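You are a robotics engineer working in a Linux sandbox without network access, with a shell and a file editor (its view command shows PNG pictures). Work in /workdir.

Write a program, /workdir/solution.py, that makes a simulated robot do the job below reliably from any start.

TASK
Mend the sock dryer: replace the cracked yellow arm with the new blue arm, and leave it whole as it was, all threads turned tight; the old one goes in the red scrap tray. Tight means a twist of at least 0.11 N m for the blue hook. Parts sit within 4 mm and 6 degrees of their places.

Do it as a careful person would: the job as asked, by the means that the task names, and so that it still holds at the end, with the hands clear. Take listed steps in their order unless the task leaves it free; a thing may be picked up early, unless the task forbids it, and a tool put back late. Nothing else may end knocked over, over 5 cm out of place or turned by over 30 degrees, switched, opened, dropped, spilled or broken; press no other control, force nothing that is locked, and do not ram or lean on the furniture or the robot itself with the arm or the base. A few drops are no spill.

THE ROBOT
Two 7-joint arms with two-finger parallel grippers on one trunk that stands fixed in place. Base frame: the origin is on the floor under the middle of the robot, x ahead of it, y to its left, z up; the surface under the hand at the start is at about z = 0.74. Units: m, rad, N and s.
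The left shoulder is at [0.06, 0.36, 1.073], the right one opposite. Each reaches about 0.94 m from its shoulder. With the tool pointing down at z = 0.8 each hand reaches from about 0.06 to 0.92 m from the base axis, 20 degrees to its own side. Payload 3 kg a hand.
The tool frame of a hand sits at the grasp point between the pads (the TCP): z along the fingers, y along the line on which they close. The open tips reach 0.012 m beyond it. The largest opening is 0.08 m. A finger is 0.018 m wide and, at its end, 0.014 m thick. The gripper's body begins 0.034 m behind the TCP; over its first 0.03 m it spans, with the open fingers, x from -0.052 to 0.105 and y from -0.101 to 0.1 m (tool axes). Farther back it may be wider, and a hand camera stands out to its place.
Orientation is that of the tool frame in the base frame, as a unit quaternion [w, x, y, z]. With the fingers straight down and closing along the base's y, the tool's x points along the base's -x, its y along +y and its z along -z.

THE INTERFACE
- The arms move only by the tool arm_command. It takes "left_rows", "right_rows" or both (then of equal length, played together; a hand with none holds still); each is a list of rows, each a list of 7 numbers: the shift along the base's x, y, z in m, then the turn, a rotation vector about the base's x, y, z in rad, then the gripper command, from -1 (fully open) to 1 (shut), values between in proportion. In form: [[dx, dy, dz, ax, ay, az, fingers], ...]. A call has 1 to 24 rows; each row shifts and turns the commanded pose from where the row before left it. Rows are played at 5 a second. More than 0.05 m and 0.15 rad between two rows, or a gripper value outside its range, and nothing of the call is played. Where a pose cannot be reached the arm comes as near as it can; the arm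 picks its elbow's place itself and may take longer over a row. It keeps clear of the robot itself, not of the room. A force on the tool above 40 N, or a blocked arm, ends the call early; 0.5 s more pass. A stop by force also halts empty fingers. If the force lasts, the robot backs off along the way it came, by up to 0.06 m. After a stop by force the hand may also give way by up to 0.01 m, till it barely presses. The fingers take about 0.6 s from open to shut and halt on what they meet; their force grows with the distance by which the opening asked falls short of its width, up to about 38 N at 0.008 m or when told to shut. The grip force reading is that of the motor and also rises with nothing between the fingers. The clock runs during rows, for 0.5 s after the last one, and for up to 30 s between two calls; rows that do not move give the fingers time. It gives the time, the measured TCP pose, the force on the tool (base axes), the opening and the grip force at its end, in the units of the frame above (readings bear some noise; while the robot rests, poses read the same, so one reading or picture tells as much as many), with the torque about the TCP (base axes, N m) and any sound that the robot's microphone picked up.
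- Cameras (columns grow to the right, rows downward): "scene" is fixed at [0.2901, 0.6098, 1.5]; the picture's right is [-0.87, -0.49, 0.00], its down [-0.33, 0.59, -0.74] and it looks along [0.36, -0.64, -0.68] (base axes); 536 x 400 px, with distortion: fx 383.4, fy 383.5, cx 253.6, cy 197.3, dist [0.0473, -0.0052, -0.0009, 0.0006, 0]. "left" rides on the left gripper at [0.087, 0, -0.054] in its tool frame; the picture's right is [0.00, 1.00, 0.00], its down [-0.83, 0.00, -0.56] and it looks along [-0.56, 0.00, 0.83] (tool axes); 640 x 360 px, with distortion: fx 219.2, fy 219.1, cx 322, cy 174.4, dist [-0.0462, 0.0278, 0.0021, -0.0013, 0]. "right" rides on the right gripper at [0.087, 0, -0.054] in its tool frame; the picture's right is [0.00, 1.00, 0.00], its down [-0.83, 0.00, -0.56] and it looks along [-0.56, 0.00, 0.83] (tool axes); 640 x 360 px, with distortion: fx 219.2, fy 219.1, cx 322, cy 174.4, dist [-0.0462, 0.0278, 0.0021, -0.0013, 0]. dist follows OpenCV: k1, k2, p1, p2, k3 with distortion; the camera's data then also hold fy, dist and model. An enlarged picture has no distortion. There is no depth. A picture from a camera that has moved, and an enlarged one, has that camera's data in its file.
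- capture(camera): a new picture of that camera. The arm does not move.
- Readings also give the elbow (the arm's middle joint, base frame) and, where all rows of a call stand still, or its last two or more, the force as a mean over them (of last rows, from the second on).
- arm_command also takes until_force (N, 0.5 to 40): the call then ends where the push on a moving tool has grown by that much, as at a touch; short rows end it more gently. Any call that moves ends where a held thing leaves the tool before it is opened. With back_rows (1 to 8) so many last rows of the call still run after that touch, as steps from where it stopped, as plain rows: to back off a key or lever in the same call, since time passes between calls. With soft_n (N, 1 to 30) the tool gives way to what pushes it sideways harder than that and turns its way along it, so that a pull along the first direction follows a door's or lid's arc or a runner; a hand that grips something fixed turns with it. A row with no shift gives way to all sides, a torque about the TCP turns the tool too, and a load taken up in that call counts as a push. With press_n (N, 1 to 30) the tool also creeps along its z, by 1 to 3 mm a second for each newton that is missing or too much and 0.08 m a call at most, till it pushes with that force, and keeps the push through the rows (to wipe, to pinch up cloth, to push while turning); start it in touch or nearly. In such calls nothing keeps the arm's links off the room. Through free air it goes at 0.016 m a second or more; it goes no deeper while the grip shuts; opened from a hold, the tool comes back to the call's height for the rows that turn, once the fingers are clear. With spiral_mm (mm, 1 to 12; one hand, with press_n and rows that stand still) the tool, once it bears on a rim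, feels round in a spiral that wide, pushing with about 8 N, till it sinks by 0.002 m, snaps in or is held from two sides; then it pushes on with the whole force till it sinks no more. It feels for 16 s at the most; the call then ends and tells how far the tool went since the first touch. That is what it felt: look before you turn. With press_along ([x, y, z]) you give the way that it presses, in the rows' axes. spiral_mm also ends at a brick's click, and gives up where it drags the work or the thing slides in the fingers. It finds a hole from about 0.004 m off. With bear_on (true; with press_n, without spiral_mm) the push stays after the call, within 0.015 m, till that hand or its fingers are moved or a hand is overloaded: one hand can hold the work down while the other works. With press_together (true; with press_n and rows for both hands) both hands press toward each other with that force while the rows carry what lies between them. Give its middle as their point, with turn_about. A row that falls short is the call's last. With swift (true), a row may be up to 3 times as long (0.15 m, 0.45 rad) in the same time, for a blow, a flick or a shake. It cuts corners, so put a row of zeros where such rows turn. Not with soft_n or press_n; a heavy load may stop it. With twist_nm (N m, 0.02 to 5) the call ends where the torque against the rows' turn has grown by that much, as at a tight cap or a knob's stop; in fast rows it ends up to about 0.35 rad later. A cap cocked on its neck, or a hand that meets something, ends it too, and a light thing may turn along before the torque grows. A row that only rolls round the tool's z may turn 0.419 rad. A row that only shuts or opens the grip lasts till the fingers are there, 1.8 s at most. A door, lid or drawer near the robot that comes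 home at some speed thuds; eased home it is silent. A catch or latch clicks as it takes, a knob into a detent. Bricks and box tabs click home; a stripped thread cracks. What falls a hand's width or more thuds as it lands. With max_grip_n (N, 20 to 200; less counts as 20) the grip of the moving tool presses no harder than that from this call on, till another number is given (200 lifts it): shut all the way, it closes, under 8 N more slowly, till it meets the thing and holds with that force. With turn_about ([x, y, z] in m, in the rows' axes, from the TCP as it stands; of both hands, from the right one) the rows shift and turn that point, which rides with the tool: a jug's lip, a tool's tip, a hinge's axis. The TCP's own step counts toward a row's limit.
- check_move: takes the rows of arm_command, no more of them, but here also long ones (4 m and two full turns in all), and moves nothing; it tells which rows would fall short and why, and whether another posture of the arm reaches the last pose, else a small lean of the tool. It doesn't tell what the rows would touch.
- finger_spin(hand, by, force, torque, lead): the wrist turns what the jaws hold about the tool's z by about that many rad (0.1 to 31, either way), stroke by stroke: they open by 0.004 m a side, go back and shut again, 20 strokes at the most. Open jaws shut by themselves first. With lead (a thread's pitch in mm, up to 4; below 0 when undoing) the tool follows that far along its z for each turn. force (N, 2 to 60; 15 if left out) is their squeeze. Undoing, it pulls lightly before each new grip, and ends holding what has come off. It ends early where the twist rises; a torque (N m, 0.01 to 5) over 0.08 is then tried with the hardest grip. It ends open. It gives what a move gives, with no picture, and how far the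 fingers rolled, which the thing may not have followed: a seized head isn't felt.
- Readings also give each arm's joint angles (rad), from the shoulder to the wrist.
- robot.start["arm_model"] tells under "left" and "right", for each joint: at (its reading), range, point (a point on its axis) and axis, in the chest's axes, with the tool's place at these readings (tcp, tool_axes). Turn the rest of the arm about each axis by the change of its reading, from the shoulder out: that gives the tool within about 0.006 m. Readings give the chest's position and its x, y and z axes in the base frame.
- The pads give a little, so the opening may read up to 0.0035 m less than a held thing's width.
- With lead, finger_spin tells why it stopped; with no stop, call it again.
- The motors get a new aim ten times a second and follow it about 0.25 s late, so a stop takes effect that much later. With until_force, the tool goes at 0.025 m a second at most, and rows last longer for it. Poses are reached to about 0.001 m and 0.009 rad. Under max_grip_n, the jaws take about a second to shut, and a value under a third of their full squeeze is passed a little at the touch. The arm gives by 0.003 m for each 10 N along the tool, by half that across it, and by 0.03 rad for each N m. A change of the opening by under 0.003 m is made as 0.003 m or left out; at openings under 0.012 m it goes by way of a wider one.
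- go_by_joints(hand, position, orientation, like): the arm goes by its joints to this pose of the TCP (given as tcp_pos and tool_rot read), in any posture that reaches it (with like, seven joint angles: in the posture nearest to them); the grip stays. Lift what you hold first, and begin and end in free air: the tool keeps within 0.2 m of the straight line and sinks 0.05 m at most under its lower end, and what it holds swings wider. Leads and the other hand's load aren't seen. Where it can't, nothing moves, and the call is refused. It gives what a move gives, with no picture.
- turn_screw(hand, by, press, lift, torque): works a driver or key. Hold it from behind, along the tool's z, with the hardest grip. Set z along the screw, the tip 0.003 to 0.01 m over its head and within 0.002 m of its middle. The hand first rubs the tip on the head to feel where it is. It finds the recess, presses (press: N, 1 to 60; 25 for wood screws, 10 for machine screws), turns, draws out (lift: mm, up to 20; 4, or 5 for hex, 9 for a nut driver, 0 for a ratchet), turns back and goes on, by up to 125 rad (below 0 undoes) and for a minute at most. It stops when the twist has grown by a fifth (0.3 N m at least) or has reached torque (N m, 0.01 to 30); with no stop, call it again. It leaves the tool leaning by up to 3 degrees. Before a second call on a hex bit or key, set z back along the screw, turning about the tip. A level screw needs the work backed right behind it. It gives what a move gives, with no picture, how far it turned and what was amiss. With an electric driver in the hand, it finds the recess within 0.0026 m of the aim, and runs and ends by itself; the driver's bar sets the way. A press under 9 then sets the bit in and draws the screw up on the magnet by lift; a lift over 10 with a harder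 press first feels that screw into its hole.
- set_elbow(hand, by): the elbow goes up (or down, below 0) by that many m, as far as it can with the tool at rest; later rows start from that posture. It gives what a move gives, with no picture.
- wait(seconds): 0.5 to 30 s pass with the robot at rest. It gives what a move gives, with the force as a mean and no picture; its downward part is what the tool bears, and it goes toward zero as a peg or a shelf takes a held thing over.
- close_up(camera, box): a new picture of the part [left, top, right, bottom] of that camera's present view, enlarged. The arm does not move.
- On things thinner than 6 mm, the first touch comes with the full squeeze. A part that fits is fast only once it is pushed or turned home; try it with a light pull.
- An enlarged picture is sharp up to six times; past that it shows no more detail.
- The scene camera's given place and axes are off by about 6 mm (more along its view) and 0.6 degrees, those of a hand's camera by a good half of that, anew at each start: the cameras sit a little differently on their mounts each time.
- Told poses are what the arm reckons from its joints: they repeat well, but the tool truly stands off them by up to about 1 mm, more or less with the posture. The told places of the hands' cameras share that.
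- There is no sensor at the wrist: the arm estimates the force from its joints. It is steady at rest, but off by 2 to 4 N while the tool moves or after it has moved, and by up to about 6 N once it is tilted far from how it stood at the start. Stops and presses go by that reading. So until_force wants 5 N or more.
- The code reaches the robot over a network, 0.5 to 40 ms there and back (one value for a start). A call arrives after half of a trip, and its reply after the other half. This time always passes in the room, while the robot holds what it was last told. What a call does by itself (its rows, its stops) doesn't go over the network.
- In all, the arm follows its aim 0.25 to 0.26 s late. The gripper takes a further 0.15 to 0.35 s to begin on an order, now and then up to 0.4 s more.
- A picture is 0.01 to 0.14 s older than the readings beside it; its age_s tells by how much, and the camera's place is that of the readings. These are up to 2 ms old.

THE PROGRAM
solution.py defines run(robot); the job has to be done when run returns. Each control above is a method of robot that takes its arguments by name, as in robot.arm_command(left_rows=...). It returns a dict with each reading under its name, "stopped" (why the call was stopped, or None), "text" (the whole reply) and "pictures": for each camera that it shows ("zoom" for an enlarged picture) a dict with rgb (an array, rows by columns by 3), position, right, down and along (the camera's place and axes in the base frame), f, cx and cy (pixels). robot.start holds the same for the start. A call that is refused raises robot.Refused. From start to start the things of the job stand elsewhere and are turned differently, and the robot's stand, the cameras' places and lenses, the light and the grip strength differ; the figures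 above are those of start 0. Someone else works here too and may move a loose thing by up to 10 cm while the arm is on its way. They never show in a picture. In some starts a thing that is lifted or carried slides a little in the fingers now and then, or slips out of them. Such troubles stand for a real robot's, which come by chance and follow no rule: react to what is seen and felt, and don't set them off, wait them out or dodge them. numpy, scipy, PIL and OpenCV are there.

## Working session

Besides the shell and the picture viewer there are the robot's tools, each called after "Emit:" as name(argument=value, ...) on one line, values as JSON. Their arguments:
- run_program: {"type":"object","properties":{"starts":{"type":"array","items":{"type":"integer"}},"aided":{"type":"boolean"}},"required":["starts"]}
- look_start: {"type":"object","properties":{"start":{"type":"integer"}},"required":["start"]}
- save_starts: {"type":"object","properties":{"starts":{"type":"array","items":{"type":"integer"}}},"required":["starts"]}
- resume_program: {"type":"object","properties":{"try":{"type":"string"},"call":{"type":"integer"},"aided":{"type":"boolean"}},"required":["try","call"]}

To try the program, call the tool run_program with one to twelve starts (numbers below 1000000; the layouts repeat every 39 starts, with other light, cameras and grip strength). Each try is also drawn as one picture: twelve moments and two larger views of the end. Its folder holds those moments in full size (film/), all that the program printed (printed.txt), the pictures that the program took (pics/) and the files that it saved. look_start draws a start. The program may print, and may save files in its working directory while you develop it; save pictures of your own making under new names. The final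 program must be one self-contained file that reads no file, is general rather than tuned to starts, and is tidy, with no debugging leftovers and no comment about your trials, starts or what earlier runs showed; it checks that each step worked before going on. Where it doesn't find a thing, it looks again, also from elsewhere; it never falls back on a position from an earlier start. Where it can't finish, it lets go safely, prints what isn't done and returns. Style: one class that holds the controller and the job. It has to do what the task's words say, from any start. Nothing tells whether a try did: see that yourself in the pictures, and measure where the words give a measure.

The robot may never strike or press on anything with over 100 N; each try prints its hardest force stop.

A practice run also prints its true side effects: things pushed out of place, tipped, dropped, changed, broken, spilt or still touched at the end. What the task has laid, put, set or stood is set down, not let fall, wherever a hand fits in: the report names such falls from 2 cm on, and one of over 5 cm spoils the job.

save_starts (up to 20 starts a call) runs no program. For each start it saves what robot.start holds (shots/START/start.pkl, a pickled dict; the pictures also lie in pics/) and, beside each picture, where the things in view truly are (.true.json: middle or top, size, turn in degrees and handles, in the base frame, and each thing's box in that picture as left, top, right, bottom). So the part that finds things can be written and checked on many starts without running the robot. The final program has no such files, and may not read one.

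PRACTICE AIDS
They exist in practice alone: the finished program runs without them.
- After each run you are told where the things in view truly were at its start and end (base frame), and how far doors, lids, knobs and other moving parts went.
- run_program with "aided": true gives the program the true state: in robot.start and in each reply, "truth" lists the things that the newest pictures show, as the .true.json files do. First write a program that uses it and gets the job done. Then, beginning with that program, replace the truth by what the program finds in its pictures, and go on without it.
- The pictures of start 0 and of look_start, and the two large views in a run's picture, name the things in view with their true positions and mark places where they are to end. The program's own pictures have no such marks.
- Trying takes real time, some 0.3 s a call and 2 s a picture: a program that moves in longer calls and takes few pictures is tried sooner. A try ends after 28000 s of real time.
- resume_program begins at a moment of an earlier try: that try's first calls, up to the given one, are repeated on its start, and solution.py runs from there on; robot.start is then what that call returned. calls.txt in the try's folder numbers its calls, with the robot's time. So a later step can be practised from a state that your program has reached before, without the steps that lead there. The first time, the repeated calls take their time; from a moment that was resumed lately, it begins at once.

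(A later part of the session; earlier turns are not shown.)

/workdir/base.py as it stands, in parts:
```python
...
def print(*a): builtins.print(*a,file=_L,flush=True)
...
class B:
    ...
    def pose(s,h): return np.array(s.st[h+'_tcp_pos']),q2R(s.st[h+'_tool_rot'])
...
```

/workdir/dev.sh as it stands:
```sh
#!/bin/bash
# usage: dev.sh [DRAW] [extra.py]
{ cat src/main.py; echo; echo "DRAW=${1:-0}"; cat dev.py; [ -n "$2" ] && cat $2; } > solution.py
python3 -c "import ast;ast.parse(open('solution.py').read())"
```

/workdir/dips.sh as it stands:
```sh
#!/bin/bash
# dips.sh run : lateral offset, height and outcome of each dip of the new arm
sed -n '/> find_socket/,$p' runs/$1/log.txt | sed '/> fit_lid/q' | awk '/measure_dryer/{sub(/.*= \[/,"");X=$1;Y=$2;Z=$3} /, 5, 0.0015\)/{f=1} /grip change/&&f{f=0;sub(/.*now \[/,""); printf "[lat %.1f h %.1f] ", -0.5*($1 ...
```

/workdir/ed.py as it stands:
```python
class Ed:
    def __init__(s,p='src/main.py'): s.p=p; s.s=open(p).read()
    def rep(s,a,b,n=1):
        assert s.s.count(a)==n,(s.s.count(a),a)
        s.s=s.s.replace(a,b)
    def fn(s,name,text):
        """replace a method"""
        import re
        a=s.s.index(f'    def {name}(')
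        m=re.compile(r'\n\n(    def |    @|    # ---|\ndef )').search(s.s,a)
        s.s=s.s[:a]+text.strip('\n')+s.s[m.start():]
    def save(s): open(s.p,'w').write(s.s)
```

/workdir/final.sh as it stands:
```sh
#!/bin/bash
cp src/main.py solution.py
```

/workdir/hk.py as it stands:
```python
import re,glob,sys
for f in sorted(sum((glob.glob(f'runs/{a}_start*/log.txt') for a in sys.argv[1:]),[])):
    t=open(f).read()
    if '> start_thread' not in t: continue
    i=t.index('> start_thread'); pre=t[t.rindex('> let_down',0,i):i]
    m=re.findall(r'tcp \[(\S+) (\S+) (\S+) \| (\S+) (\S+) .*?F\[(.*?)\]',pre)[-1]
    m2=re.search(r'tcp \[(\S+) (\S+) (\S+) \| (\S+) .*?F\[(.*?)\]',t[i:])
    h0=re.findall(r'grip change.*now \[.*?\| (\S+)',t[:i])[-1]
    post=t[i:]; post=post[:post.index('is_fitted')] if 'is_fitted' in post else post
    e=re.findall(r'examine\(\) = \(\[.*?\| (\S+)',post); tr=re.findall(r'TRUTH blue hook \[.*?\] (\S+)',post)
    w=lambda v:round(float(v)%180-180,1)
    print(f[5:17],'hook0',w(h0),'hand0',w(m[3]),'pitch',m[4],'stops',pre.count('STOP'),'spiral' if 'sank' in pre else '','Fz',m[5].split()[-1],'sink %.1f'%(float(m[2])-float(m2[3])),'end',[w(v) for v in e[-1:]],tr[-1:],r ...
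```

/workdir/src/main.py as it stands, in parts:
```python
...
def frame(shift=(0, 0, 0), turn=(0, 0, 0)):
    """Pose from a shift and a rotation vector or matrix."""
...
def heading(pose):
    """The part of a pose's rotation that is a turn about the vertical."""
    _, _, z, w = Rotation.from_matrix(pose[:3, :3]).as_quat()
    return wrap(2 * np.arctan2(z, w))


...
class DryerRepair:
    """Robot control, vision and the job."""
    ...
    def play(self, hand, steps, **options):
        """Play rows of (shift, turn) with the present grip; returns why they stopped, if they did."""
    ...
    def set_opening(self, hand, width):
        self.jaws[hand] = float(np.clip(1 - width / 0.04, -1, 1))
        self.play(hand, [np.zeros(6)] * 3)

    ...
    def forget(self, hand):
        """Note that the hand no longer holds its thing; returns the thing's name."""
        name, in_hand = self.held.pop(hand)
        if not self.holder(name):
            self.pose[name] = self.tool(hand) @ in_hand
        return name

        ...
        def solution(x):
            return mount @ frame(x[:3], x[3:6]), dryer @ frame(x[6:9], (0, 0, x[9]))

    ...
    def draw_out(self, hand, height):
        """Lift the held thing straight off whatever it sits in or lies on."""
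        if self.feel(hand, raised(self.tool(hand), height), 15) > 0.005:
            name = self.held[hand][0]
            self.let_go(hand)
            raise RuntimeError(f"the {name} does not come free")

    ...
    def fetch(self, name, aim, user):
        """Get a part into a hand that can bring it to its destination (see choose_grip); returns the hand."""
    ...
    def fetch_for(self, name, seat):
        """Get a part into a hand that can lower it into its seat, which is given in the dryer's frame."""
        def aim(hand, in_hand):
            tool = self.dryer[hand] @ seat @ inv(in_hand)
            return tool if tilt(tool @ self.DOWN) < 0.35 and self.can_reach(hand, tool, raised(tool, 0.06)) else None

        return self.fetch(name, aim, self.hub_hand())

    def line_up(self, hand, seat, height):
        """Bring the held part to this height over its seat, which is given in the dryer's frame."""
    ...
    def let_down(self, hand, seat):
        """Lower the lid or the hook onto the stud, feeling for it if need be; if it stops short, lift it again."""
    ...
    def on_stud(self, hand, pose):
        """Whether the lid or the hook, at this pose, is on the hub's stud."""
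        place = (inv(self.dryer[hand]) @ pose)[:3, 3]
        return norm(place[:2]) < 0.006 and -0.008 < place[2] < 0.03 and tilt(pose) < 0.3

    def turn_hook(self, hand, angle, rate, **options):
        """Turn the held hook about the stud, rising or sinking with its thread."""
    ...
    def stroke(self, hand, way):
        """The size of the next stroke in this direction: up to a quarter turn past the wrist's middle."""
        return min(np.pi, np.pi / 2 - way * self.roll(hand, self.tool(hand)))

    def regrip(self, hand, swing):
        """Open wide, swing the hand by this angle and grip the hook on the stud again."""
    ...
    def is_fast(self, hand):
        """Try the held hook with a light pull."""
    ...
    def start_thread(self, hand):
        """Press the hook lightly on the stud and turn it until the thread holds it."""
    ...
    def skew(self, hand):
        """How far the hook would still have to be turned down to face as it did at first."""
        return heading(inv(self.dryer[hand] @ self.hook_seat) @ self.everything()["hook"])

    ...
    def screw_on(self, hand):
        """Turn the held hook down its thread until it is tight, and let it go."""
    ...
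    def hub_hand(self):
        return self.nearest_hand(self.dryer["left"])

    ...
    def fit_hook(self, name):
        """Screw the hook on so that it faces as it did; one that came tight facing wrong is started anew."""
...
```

```bash
cd /workdir && cat > /tmp/edit3.py <<'EOF'
from ed import Ed
e=Ed()
e.rep('''        self.lead = 0.37             # the hook is set on the stud turned this far back from its tight heading
''','')
e.rep('''    SKEW_LIMIT = 0.09                # the tight hook faces as it did to within this
''','')
e.rep('''        """Whether a close look shows a part in its seat; the hook also has to be tight and to face as it did."""''',
'''        """Whether a close look shows a part in its seat, and the hook has been turned tight."""''')
e.rep('''        self.pose[name] = frame(seat[:3, 3], (0, 0, heading(pose))) if name == "hook" else seat
        return name != "hook" or (self.tight and abs(self.skew(hand)) < self.SKEW_LIMIT)
''','''        self.pose[name] = frame(seat[:3, 3], (0, 0, heading(pose))) if name == "hook" else seat
        if name == "hook" and self.tight:
            print(f"The hook faces {abs(np.degrees(self.skew(hand))):.0f} degrees off its old heading.")
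        return name != "hook" or self.tight
''')
e.fn('fit_hook','''    def fit_hook(self, name):
        """Screw the hook on, starting it so that it will face as it did when it is tight."""
        seat = self.seat(name) @ frame((0, 0, 0.005), (0, 0, 0.35))
        hand = self.hub_hand()
        if name in self.pose and self.on_stud(hand, self.pose[name]):
            hand = self.fetch(name, lambda taker, _: seat if taker == hand else None, hand)
            if self.is_fast(hand):
                return self.screw_on(hand)
            self.draw_out(hand, 0.02)
        hand = self.fetch_for(name, seat)
        self.line_up(hand, seat, 0.02)
        self.let_down(hand, seat)
        self.start_thread(hand)
        self.screw_on(hand)
''')
e.rep('''            self.regrip(hand, np.pi)
        self.turn_hook(hand, -self.stroke(hand, -1), 0.14, press_n=4)''','''            self.regrip(hand, np.pi)
        self.play(hand, [np.zeros(6)] * 5, press_n=4)
        self.turn_hook(hand, -self.stroke(hand, -1), 0.14, press_n=4)''')
e.save()
EOF
./py /tmp/edit3.py
sed -n '/def clear_cells/,/def rake_out/p' src/main.py; sed -n '/def other_grips/,/def second_grips/p' src/main.py; sed -n '/def is_handy/,/def rest/p' src/main.py; cat /tmp/mc.py; grep -n "left the tool" -B6 -A1 runs/070_start138/log.txt | cut -c1-150; grep "recognise" runs/070_start138/log.txt
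```

```text
    def clear_cells(self, relief, points):
        """The map cells to which points, given about the origin, can be shifted without meeting anything."""
        clear, tops = np.ones(relief.shape, bool), np.ceil((relief - self.table) / 0.002 - 0.01) * 0.002
        for top in np.unique(tops)[1:]:
            footprint = np.zeros((121, 121), np.float32)
            columns, rows = (points[points[:, 2] < self.table + top, :2] / self.CELL + 60).round().astype(int).T
            footprint[rows, columns] = 1
            clear &= cv2.filter2D(np.float32(tops == top), -1, footprint) < 0.5
        return clear

    def pushed(self, hand, name, level, pusher, tracks):
        """How a part slides when a round pusher of this radius follows each track at this level.

        Yields, step by step, the part's middle and turn for each track, and whether it is jammed.
        """
        points = apply(self.pose[name], filling(self.pieces(name)))
        middle = points[:, :2].mean(0)
        inertia = points[:, :2].var(0).sum()
        columns, rows = ((points[points[:, 2] > level, :2] - middle) * 1000 + 170).round().astype(int).T
        empty = np.ones((341, 341), bool)
        empty[rows, columns] = False
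        nearness = cv2.GaussianBlur(np.maximum(0.06 - ndimage.distance_transform_edt(empty) / 1000, 0), (0, 0), 1)
        uphill = np.gradient(nearness, axis=1) + 1j * np.gradient(nearness, axis=0)
        place, turn = np.full(len(tracks), complex(*middle)), np.zeros(len(tracks))

        def contact(disc, radius):
            local = (disc - place) * np.exp(-1j * turn)
            pixels = np.c_[local.real, local.imag] * 1000 + 170
            way = self.sample(uphill, pixels)
            return np.maximum(self.sample(nearness, pixels) + radius - 0.06, 0), way / (abs(way) + 1e-9), local

        dryer = self.dryer[hand]
        posts = [(complex(*apply(dryer, peg.mean(0))[:2]), 0.006) for peg in self.sound_arms(self.PEGS[1::2])]
        posts = [post for post in posts + [(complex(*dryer[:2, 3]), 0.042)] if contact(*post)[0][0] < 0.002]
        for at in tracks.T:
            for disc in [(at, pusher)] + posts:
                depth, way, local = contact(*disc)
                lever = (local.conj() * way).imag
                slide = depth / (1 + lever ** 2 / inertia)
                place, turn = place + slide * way * np.exp(1j * turn), turn + slide * lever / inertia
            yield np.c_[place.real, place.imag], turn, contact(at, pusher)[0] > 0.004

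    def plan_stroke(self, hand, rake, in_hand, name, graze=False):
        """The straight stroke of a rake that best brings a part into the open, or None.

        Returns the rake's poses at its two ends and the pose at which the part is expected. If there is no
        other way, the rake may graze the rim of a lid that lies upside down, which then rocks and gives way.
        """
        pose, hub = self.pose[name], self.dryer[hand][:2, 3]
        level = self.table + (0.01 if name == "lid" and tilt(pose) < 0.2 else 0.004)
        tip, radius, leans = self.RAKES[rake]
        stances = [frame((0, 0, level + radius * abs(lean)), (0, 0, yaw)) @ frame(turn=(0, lean, 0)) @ inv(frame(tip))
                   for lean in leans for yaw in np.arange(24) * np.pi / 12]
        body = np.vstack([filling(self.pieces(rake)), apply(inv(in_hand), self.gripper(0.01))])
        reliefs = [self.relief(hand, [rake]), self.relief(hand, [rake, name])]
        if graze:
            reliefs[0] = np.maximum(cv2.erode(reliefs[0], np.ones((3, 3)), iterations=2), reliefs[1])
        lands, passes = (np.array([self.clear_cells(relief, apply(stance, body)) for stance in stances])
                         for relief in reliefs)
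        middle = apply(pose, filling(self.pieces(name)))[:, :2].mean(0)
        for number, stance in enumerate(stances):
            lands[number] &= self.can_reach(hand, frame(np.r_[middle, 0]) @ stance @ inv(in_hand))
        size = 21 if name.endswith("arm") else 12
        starts = self.cells(middle).round() + lattice((-size, size), (-size, size), step=1)
        ways = np.exp(1j * np.arange(16) * np.pi / 8)
        tracks = (starts @ (1, 1j))[:, None, None] + ways[:, None] * np.arange(50) * 0.6
        columns, rows = tracks.real.round().astype(int), tracks.imag.round().astype(int)
        lengths = np.array([(np.cumprod(free[rows, columns], axis=2) * land[rows[..., :1], columns[..., :1]]).sum(2)
                            for land, free in zip(lands, passes)]).reshape(len(stances), -1)
        tracks = tracks.reshape(-1, 50) * self.CELL + complex(*self.map_corner)
        gap = self.clearance(reliefs[1] < self.table + 0.002)
        room = self.clearance(cv2.morphologyEx(np.uint8(self.bare > 0), cv2.MORPH_CLOSE, np.ones((41, 41))))

        def worth(places):
            cells = self.cells(places)
            return (np.minimum(self.sample(gap, cells), 0.11) + 0.4 * np.minimum(norm(places - hub, axis=-1), 0.21)
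                    - 3 * np.maximum(0.055 - self.sample(room, cells), 0))

        going, longest = np.ones(len(tracks), bool), lengths.max(0)
        gains, ends = np.zeros(len(tracks)), np.zeros((len(tracks), 4))
        for step, (places, turns, jammed) in enumerate(self.pushed(hand, name, level, radius, tracks)):
            going &= ~jammed & (step < longest)
            gain = worth(places) - worth(middle) - 0.0001 * step
            better = going & (gain > gains)
            gains[better], ends[better] = gain[better], np.c_[places, turns, np.full(len(turns), step)][better]
        near = ndimage.uniform_filter(gains.reshape(2 * size + 1, 2 * size + 1, -1), (3, 3, 1)).ravel()
        for best in np.argsort(-np.minimum(gains, 2 * near) - 2 * near)[:200]:
            *place, turn, step = ends[best]
            for number in np.argsort(-lengths[:, best], kind="stable")[:3]:
                stroke = [frame((at.real, at.imag, 0)) @ stances[number] for at in tracks[best, [0, int(step)]]]
                tools = [end @ inv(in_hand) for end in stroke]
                if (gains[best] > 0.012 and lengths[number, best] > step
                        and self.can_reach(hand, *tools, raised(tools[0], 0.1))):
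                    return *stroke, frame((*place, 0), (0, 0, turn)) @ frame((*-middle, 0)) @ pose
        if name == "lid" and tilt(pose) > 2 and not graze:
            return self.plan_stroke(hand, rake, in_hand, name, True)
        return None

    def draw_rake(self, hand, name):
        """Make one stroke with the held rake; False if there is none that would help."""
        stroke = self.plan_stroke(hand, *self.held[hand], name)
        if stroke is None:
            return False
        start, end, expected = stroke
        self.carry(hand, self.holding(hand, raised(start, 0.1)))
        self.measure_grip(hand)
        self.settle(hand, self.holding(hand, raised(start, 0.09)))
        short = self.feel(hand, self.holding(hand, start), 6)
        if short < 0.009:
            self.feel(hand, self.holding(hand, raised(end, short)), 7)
            self.pose[name] = expected
        self.draw_out(hand, 0.09)
        return True

    def rake_out(self, name):
    def other_grips(self, name):
        """Grips for a part that has fallen: leaning ones, and those across its flat side; the best first.

        A lid that lies upside down is as wide as the jaws, so it is taken across a chord.
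        """
        if name == "lid":
            chords = [(frame(turn=(0, 0, turn)) @ frame((-0.019, 0, 0.001), (0, lean, 0)), 0.077)
                      for lean in (0.6, 0) for turn in np.arange(32) * np.pi / 16]
            return chords + [(withdrawn(tool @ frame(turn=(0, lean, 0)), 0.003), width)
                             for lean in (-0.3, 0.3, -0.6, 0.6) for tool, width in self.top_grips(name)]
        if name == "hook":
            sites = [((0, 0.009), 0, 0.03), ((0, 0.0593), 0, 0.05), ((0, 0.0593), np.pi / 4, 0.05)]
            sites += [((0.021 * np.cos(a), 0.0593 + 0.021 * np.sin(a)), a, 0.008) for a in np.arange(5) * np.pi / 4]
        else:
            sites = [((0.0795, -0.055), 0, 0.012), ((0.144, -0.055), 0, 0.012), ((0.006, -0.027), 0, 0.012),
                     ((0.045, -0.006), np.pi / 2, 0.012), ((0.11, -0.006), np.pi / 2, 0.012)]
        grips = []
        for lean in (0, -0.3, 0.3, -0.6, 0.6):
            for back in (0.0, 0.004, 0.007):
                for (x, z), slant, width in sites:
                    for across in (1, -1):
                        for along in (1, -1):
                            closing, way = along * np.array([np.cos(slant), 0, np.sin(slant)]), np.array([0, across, 0])
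                            tool = frame((x, 0, z), np.c_[np.cross(closing, way), closing, way])
                            grips.append((withdrawn(tool @ frame(turn=(0, lean, 0)), back), width))
        return grips

    def second_grips(self, name, tool, width):
    def is_handy(self, hand, name, pose, relief):
        """Whether a part stands upright at this pose, or the hand has room for a grip that can right it."""
        grips = self.other_grips(name)[:32 if name == "lid" else 4]
        return tilt(pose) < 0.3 or any(
            self.fits(raised(pose @ offset, 0.008), width + self.PLAY, relief) and self.can_reach(hand, pose @ offset)
            for offset, width in grips)

    def rest(self, name, in_hand):
import sys; sys.path.insert(0,'/tmp')
from s import *
from multiprocessing import Pool
STATES=[('047_start20',238),('047_start35',230),('047_start12',None),('047_start31',None),('045_start6',None),('047_start30',None)]
def base(k):
    run,n=STATES[k%len(STATES)]
    ns=sorted(int(p.split('_')[-1][:-4]) for p in glob.glob(f'runs/{run}/state_*.pkl'))
    j=load(run,n or ns[-1]); return run,j
def trial(a):
    kind,seed=a; name,roll={'up':('lid',0),'flip':('lid',np.pi),'hook':('hook',1.74),'new':('new arm',np.pi/2),'old':('old arm',np.pi/2)}[kind]
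    run,j=base(seed); rng=np.random.default_rng(seed); hub=j.dryer['right'][:3,3]
    j.pose['tray']=j.grounded('left','tray',j.pose['tray']); j.held={}; j.lost=set()
    t=j.pose['tray'][:3,3]
    j.pose['old arm']=frame(t+(.073,-.005,.009),(0,0,np.pi))@frame(turn=(np.pi/2,0,0))
    j.pose['hook']=frame(hub+(-.155,-.215,-.081)); j.pose['lid']=frame(hub+(-.157,.18,-.081))
    j.pose['new arm']=j.dryer['right']@j.slot(0,j.ARM_SAG) if name!='old arm' else j.rack
    if name=='hook': j.pose['lid']=j.dryer['right']
    corners=np.vstack(j.pieces(name)); rel=j.relief('right',[name])
    rel[norm(j.map_corner+j.CELL*np.dstack(np.mgrid[:j.CELLS,:j.CELLS][::-1])-hub[:2],axis=2)<.18]=j.table
    for _ in range(2000):
        T=frame(turn=(0,0,rng.uniform(0,6.3)))@frame(turn=(roll*(1 if name=='lid' else rng.choice([1,-1])),0,0))
        c=apply(T,corners); r=rng.uniform(.07,.26); an=np.radians(rng.uniform(90,320))
        T=frame(np.r_[hub[:2]+r*np.array([np.cos(an),np.sin(an)])-middle_of([c])[:2],j.table-c[:,2].min()])@T
        pts=apply(T,filling(j.pieces(name))); hi=pts[pts[:,2]>j.table+.0085,:2]
        pegs=np.array([apply(j.dryer['right']@j.slot(k),p.mean(0))[:2] for k in range(name.endswith('arm'),6) for p in j.PEGS[1::2]])
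        if norm(hi[:,None]-pegs,axis=2).min()>.006 and norm(pts[:,:2]-hub[:2],axis=1).min()>.042 and j.sample(rel,j.cells(pts)).max()<j.table+.002 and pts[:,0].min()>hub[0]-.3: break
    j.pose[name]=T
    s=f'{kind} {seed} {run[4:]} r {r:.3f} an {np.degrees(an):.0f}: '
    t0=time.process_time()
    if j.choose_grip(name): return s+'grip'
    hands=sorted(j.SIDE,key=lambda h:j.stretch(h,T)); n=0
    for rnd in range(3):
        T=j.pose[name]
        rake,hand=next(((rk,h) for rk in j.RAKES if rk!=name and norm((j.pose[rk]-j.dryer['left'])[:2,3])>.1 and j.choose_grip(rk) for h in hands if j.plan_stroke(h,rk,inv(j.top_grips(rk)[0][0]),name)),(None,None))
        if not rake: return s+' NO PLAN'
        s+=f'{rake} {hand} '; keep=j.pose.pop(rake)
        for k in range(6):
            st=j.plan_stroke(hand,rake,inv(j.top_grips(rake)[0][0]),name)
            if st is None: break
            j.pose[name]=st[2]; s+=f'[{norm((st[1]-st[0])[:3,3])*1e3:.0f}{"L" if tilt(st[0])>.1 else ""}->{norm(j.centred(name,st[2])[:2,3]-hub[:2])*1e3:.0f}]'
            if j.choose_grip(name): return s+f' ok {time.process_time()-t0:.0f}s'
        j.pose[rake]=keep
    return s+' FAIL'
if __name__=='__main__':
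    cv2.setNumThreads(1)
    n=int(sys.argv[2])
    with Pool(4) as p:
        for kind in sys.argv[1].split(','):
            out=p.map(trial,[(kind,k) for k in range(n)],1)
            print(kind,'grip',sum(o.endswith('grip') for o in out),'raked',sum(' ok ' in o for o in out),'of',n,'max t',max([int(o.split()[-1][:-1]) for o in out if ' ok ' in o]+[0]))
            for o in out:
                if 'NO PLAN' in o or 'FAIL' in o: print('   ',o,flush=True)
60- 169.9 #104      < regrip(right, -3.1416) = None tcp [669.5 -46.5 919.1 | -18.6 0.1 0.1] F[1.1, -1.9, -0.2] M[0.32, 0.24, 0.04] op 0.0078
61- 175.1 #105      < turn_hook(right, 3.1416, 0.1400) = None tcp [691.2 -53.7 919.9 | 161.6 -0.3 -0.2] F[1.1, -0.2, 0.1] M[0.16, 0.14, -0.08] op 0.00
62- 176.0 #106      < is_fast(right) = False tcp [691.2 -53.9 922.3 | 161.4 -0.2 -0.2] F[1.6, -1.4, -1.6] M[0.35, 0.22, -0.1] op 0.0078
63- 178.1 #107      < feel(right, [691.2 -53.9 942.3 | -18.6 0.2 -179.8], 15) = 0.0004 tcp [691.3 -54.2 942.1 | 161.4 -0.2 -0.2] F[2.7, -0.9, -1.0] M[
64- 178.1 #107    > put_aside(right, right)
65- 178.1 #107      < free_place() = [515.9 -261.3 740.4 | 60.0 0.0 0.0] 
66: 178.1 #108      STOP stopped in row 4 (right hand): the held thing left the tool; the commanded pose is now the
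67- 178.1 #108      TEXT ['heard: thud']
 192.0 #116      < recognise() = ([850.8 -91.1 758.5 | 70.8 0.0 -99.5], 0.6737) 
```

```bash
cd /workdir && cat > /tmp/y.py <<'EOF'
# induced faults: arms dropped back into slot / rack, wrong in-hand offset, forced afresh
_seen = {}
def _first(k, n=1):
    _seen[k] = _seen.get(k, 0) + 1
    return _seen[k] <= n
_do = DryerRepair.draw_out
def _do2(self, hand, height):
    name = self.held[hand][0]
    if name.endswith('arm') and _first(name):
        _do(self, hand, 0.012)
        self.set_opening(hand, 0.03); self.lost.add(self.forget(hand))
        raise RuntimeError(f'INDUCED drop of the {name} into its socket')
    _do(self, hand, height)
DryerRepair.draw_out = _do2
_lu = DryerRepair.line_up
def _lu2(self, hand, seat, height):
    if self.held[hand][0] == 'new arm':
        if self.dryer[hand][0, 3] < 0.7 and _first('afresh', 2): raise RuntimeError('INDUCED miss')
        seat = seat @ frame((-0.005 if self.dryer[hand][0, 3] < 0.75 else -0.008, 0, 0))
    _lu(self, hand, seat, height)
DryerRepair.line_up = _lu2
EOF
./dev.sh 0 /tmp/y.py
```

```text
(no output)
```

Emit:
run_program(starts=[128,129,130], aided=true)

```text
start 128: the program ran to its end; ended at 729 s after 453 calls; force stops 0; side effects: none; picture: runs/071_start128/film.png
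truly, at the start (base frame, m): blue arm middle [0.68, -0.145, 0.785], turned -90.0 degrees; blue arm middle [0.762, -0.097, 0.785], turned -30.0 degrees; blue arm middle [0.762, -0.003, 0.785], turned 30.0 degrees; blue arm middle [0.68, 0.045, 0.785], turned 90.0 degrees; blue arm middle [0.673, -0.38, 0.797], turned 0.0 degrees; blue arm middle [0.598, -0.097, 0.785], turned -150.0 degrees; hub lid middle [0.68, -0.05, 0.83], turned -90.0 degrees; blue hook middle [0.68, -0.05, 0.882], turned -90.0 degrees; cracked yellow arm middle [0.598, -0.003, 0.785], turned 150.0 degrees; scrap tray top [0.68, 0.29, 0.744], turned -90.0 degrees; red scrap tray middle [0.68, 0.29, 0.755], turned -90.0 degrees
truly, at the end (base frame, m): blue arm middle [0.68, -0.145, 0.785], turned -90.0 degrees; blue arm middle [0.762, -0.097, 0.785], turned -30.0 degrees; blue arm middle [0.762, -0.003, 0.785], turned 30.0 degrees; blue arm middle [0.68, 0.045, 0.785], turned 90.0 degrees; blue arm middle [0.598, -0.003, 0.785], turned 150.0 degrees; blue arm middle [0.598, -0.097, 0.785], turned -150.0 degrees; hub lid middle [0.681, -0.051, 0.83], turned -91.0 degrees; blue hook middle [0.68, -0.05, 0.882], turned -92.0 degrees; cracked yellow arm middle [0.674, 0.261, 0.749], turned 178.0 degrees; scrap tray top [0.68, 0.29, 0.744], turned -90.0 degrees
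Trouble: INDUCED drop of the old arm into its socket.
Trouble: INDUCED drop of the new arm into its socket.
Trouble: INDUCED miss.
Trouble: INDUCED miss.
The hook bore a twist of 0.50 N m.
The hook faces 2 degrees off its old heading.
The dryer is mended and the old arm is in the tray.

start 129: the program ran to its end; ended at 667 s after 421 calls; force stops 0; side effects: none; picture: runs/071_start129/film.png
truly, at the start (base frame, m): blue arm middle [0.73, -0.245, 0.785], turned -90.0 degrees; blue arm middle [0.812, -0.197, 0.785], turned -30.0 degrees; blue arm middle [0.812, -0.103, 0.785], turned 30.0 degrees; blue arm middle [0.73, -0.055, 0.785], turned 90.0 degrees; blue arm middle [0.723, -0.48, 0.797], turned 0.0 degrees; blue arm middle [0.648, -0.197, 0.785], turned -150.0 degrees; hub lid middle [0.73, -0.15, 0.83], turned -90.0 degrees; blue hook middle [0.73, -0.15, 0.882], turned -90.0 degrees; cracked yellow arm middle [0.648, -0.103, 0.785], turned 150.0 degrees; scrap tray top [0.73, 0.19, 0.744], turned -90.0 degrees
truly, at the end (base frame, m): blue arm middle [0.73, -0.245, 0.785], turned -90.0 degrees; blue arm middle [0.812, -0.197, 0.785], turned -30.0 degrees; blue arm middle [0.812, -0.103, 0.785], turned 30.0 degrees; blue arm middle [0.73, -0.055, 0.785], turned 90.0 degrees; blue arm middle [0.648, -0.102, 0.785], turned 150.0 degrees; blue arm middle [0.648, -0.197, 0.785], turned -150.0 degrees; hub lid middle [0.73, -0.149, 0.83], turned -87.0 degrees; blue hook middle [0.73, -0.15, 0.882], turned -93.0 degrees; cracked yellow arm middle [0.723, 0.156, 0.749], turned 177.0 degrees; scrap tray top [0.73, 0.19, 0.744], turned -90.0 degrees
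Trouble: INDUCED drop of the old arm into its socket.
Trouble: INDUCED drop of the new arm into its socket.
The hook bore a twist of 0.44 N m.
The hook faces 3 degrees off its old heading.
The dryer is mended and the old arm is in the tray.

start 130: the program ran to its end; ended at 725 s after 476 calls; force stops 0; side effects: none; picture: runs/071_start130/film.png
truly, at the start (base frame, m): blue arm middle [0.78, -0.045, 0.785], turned -90.0 degrees; blue arm middle [0.862, 0.003, 0.785], turned -30.0 degrees; blue arm middle [0.862, 0.097, 0.785], turned 30.0 degrees; blue arm middle [0.78, 0.144, 0.785], turned 90.0 degrees; blue arm middle [0.773, -0.28, 0.797], turned 0.0 degrees; blue arm middle [0.698, 0.003, 0.785], turned -150.0 degrees; hub lid middle [0.78, 0.05, 0.83], turned -90.0 degrees; blue hook middle [0.78, 0.05, 0.882], turned -90.0 degrees; cracked yellow arm middle [0.698, 0.097, 0.785], turned 150.0 degrees; scrap tray top [0.78, 0.39, 0.744], turned -90.0 degrees
truly, at the end (base frame, m): blue arm middle [0.78, -0.045, 0.785], turned -90.0 degrees; blue arm middle [0.862, 0.003, 0.785], turned -30.0 degrees; blue arm middle [0.862, 0.097, 0.785], turned 30.0 degrees; blue arm middle [0.78, 0.144, 0.785], turned 90.0 degrees; blue arm middle [0.698, 0.098, 0.785], turned 150.0 degrees; blue arm middle [0.698, 0.002, 0.785], turned -150.0 degrees; hub lid middle [0.779, 0.05, 0.83], turned -97.0 degrees; blue hook middle [0.78, 0.05, 0.882], turned -93.0 degrees; cracked yellow arm middle [0.77, 0.358, 0.749], turned 177.0 degrees; scrap tray top [0.779, 0.394, 0.744], turned -91.0 degrees
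Trouble: INDUCED drop of the old arm into its socket.
Trouble: INDUCED drop of the new arm into its socket.
The hook bore a twist of 0.55 N m.
The hook faces 3 degrees off its old heading.
The dryer is mended and the old arm is in the tray.
```

```bash
cd /workdir && for s in 128 129 130; do ./dips.sh 071_start$s; done; python hk.py 071; cp src/main.py src/main_071.py; ./final.sh; diff src/main_055.py solution.py | grep '^>' | cut -c1-125
```

```text
FAIL FAIL [lat 0.1 h 29.8] work_in stops 2 | 
[lat -0.5 h 35.0] [lat 0.1 h 30.7] work_in stops 1 | 
[lat -0.6 h 35.4] [lat -0.3 h 31.1] work_in stops 0 | 
071_start128 hook0 -69.9 hand0 -69.8 pitch 0.1 stops 2  Fz 0.3 sink 0.6 end [-91.5] ['-92.0'] ['0.50']
071_start129 hook0 -69.5 hand0 -70.0 pitch 0.0 stops 1  Fz 1.7 sink 0.4 end [-92.9] ['-93.0'] ['0.44']
071_start130 hook0 -70.0 hand0 -69.4 pitch 0.1 stops 2  Fz 0.1 sink 0.2 end [-93.1] ['-93.0'] ['0.55']
>         if name.endswith("arm"):    # it may have dropped back into the slot or onto the rack
>             guesses += [(seat, 0.005, 0.1) for seat in (self.dryer[views[0]["hand"]] @ self.seat("new arm"), self.rack)
>                         if norm(self.centred(name, seat)[:2, 3] - middle[:2]) < 0.1]
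>         """Dip the new arm's tenon into the slot too far out, and slide it to the slot's inner end.
> 
>         The camera cannot always tell how far the arm has slid along the fingers, so later dips are farther out.
>         """
>         seat, outward = self.slot(), self.dryer[hand][:3, 0]
>         for out, aside in [(0.003, 0)] + [(0.011, aside) for aside in (0, 0.0008, -0.0008, 0.0016, -0.0016)]:
>             self.line_up(hand, seat @ frame((out, aside, 0)), 0.044)
>                 self.go(hand, frame(-(out + 0.008) * outward) @ self.tool(hand), 0.0005, until_force=5)
>         self.play(hand, [np.zeros(6)] * 5, press_n=4)
>     def skew(self, hand):
>         """How far the hook would still have to be turned down to face as it did at first."""
>         return heading(inv(self.dryer[hand] @ self.hook_seat) @ self.everything()["hook"])
> 
>             if pried or twist > 0.8 or (step > 1 and twist > 0.5 and not 0.0 < self.skew(hand) < 0.5):
>         self.pose[name] = frame(seat[:3, 3], (0, 0, heading(pose))) if name == "hook" else seat
>         if name == "hook" and self.tight:
>             print(f"The hook faces {abs(np.degrees(self.skew(hand))):.0f} degrees off its old heading.")
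>     def start_afresh(self, name):
>         """Drop what was believed about a part: put it down if it is held, else have it searched for anew."""
>         if self.holder(name):
>             self.put_aside(self.holder(name), self.hub_hand())
>         else:
>             self.lost.add(name)
> 
>         troubles = 0
>                 if troubles == 2:
>                     troubles = 0
>                     self.start_afresh(name)
>                 troubles += 1
```

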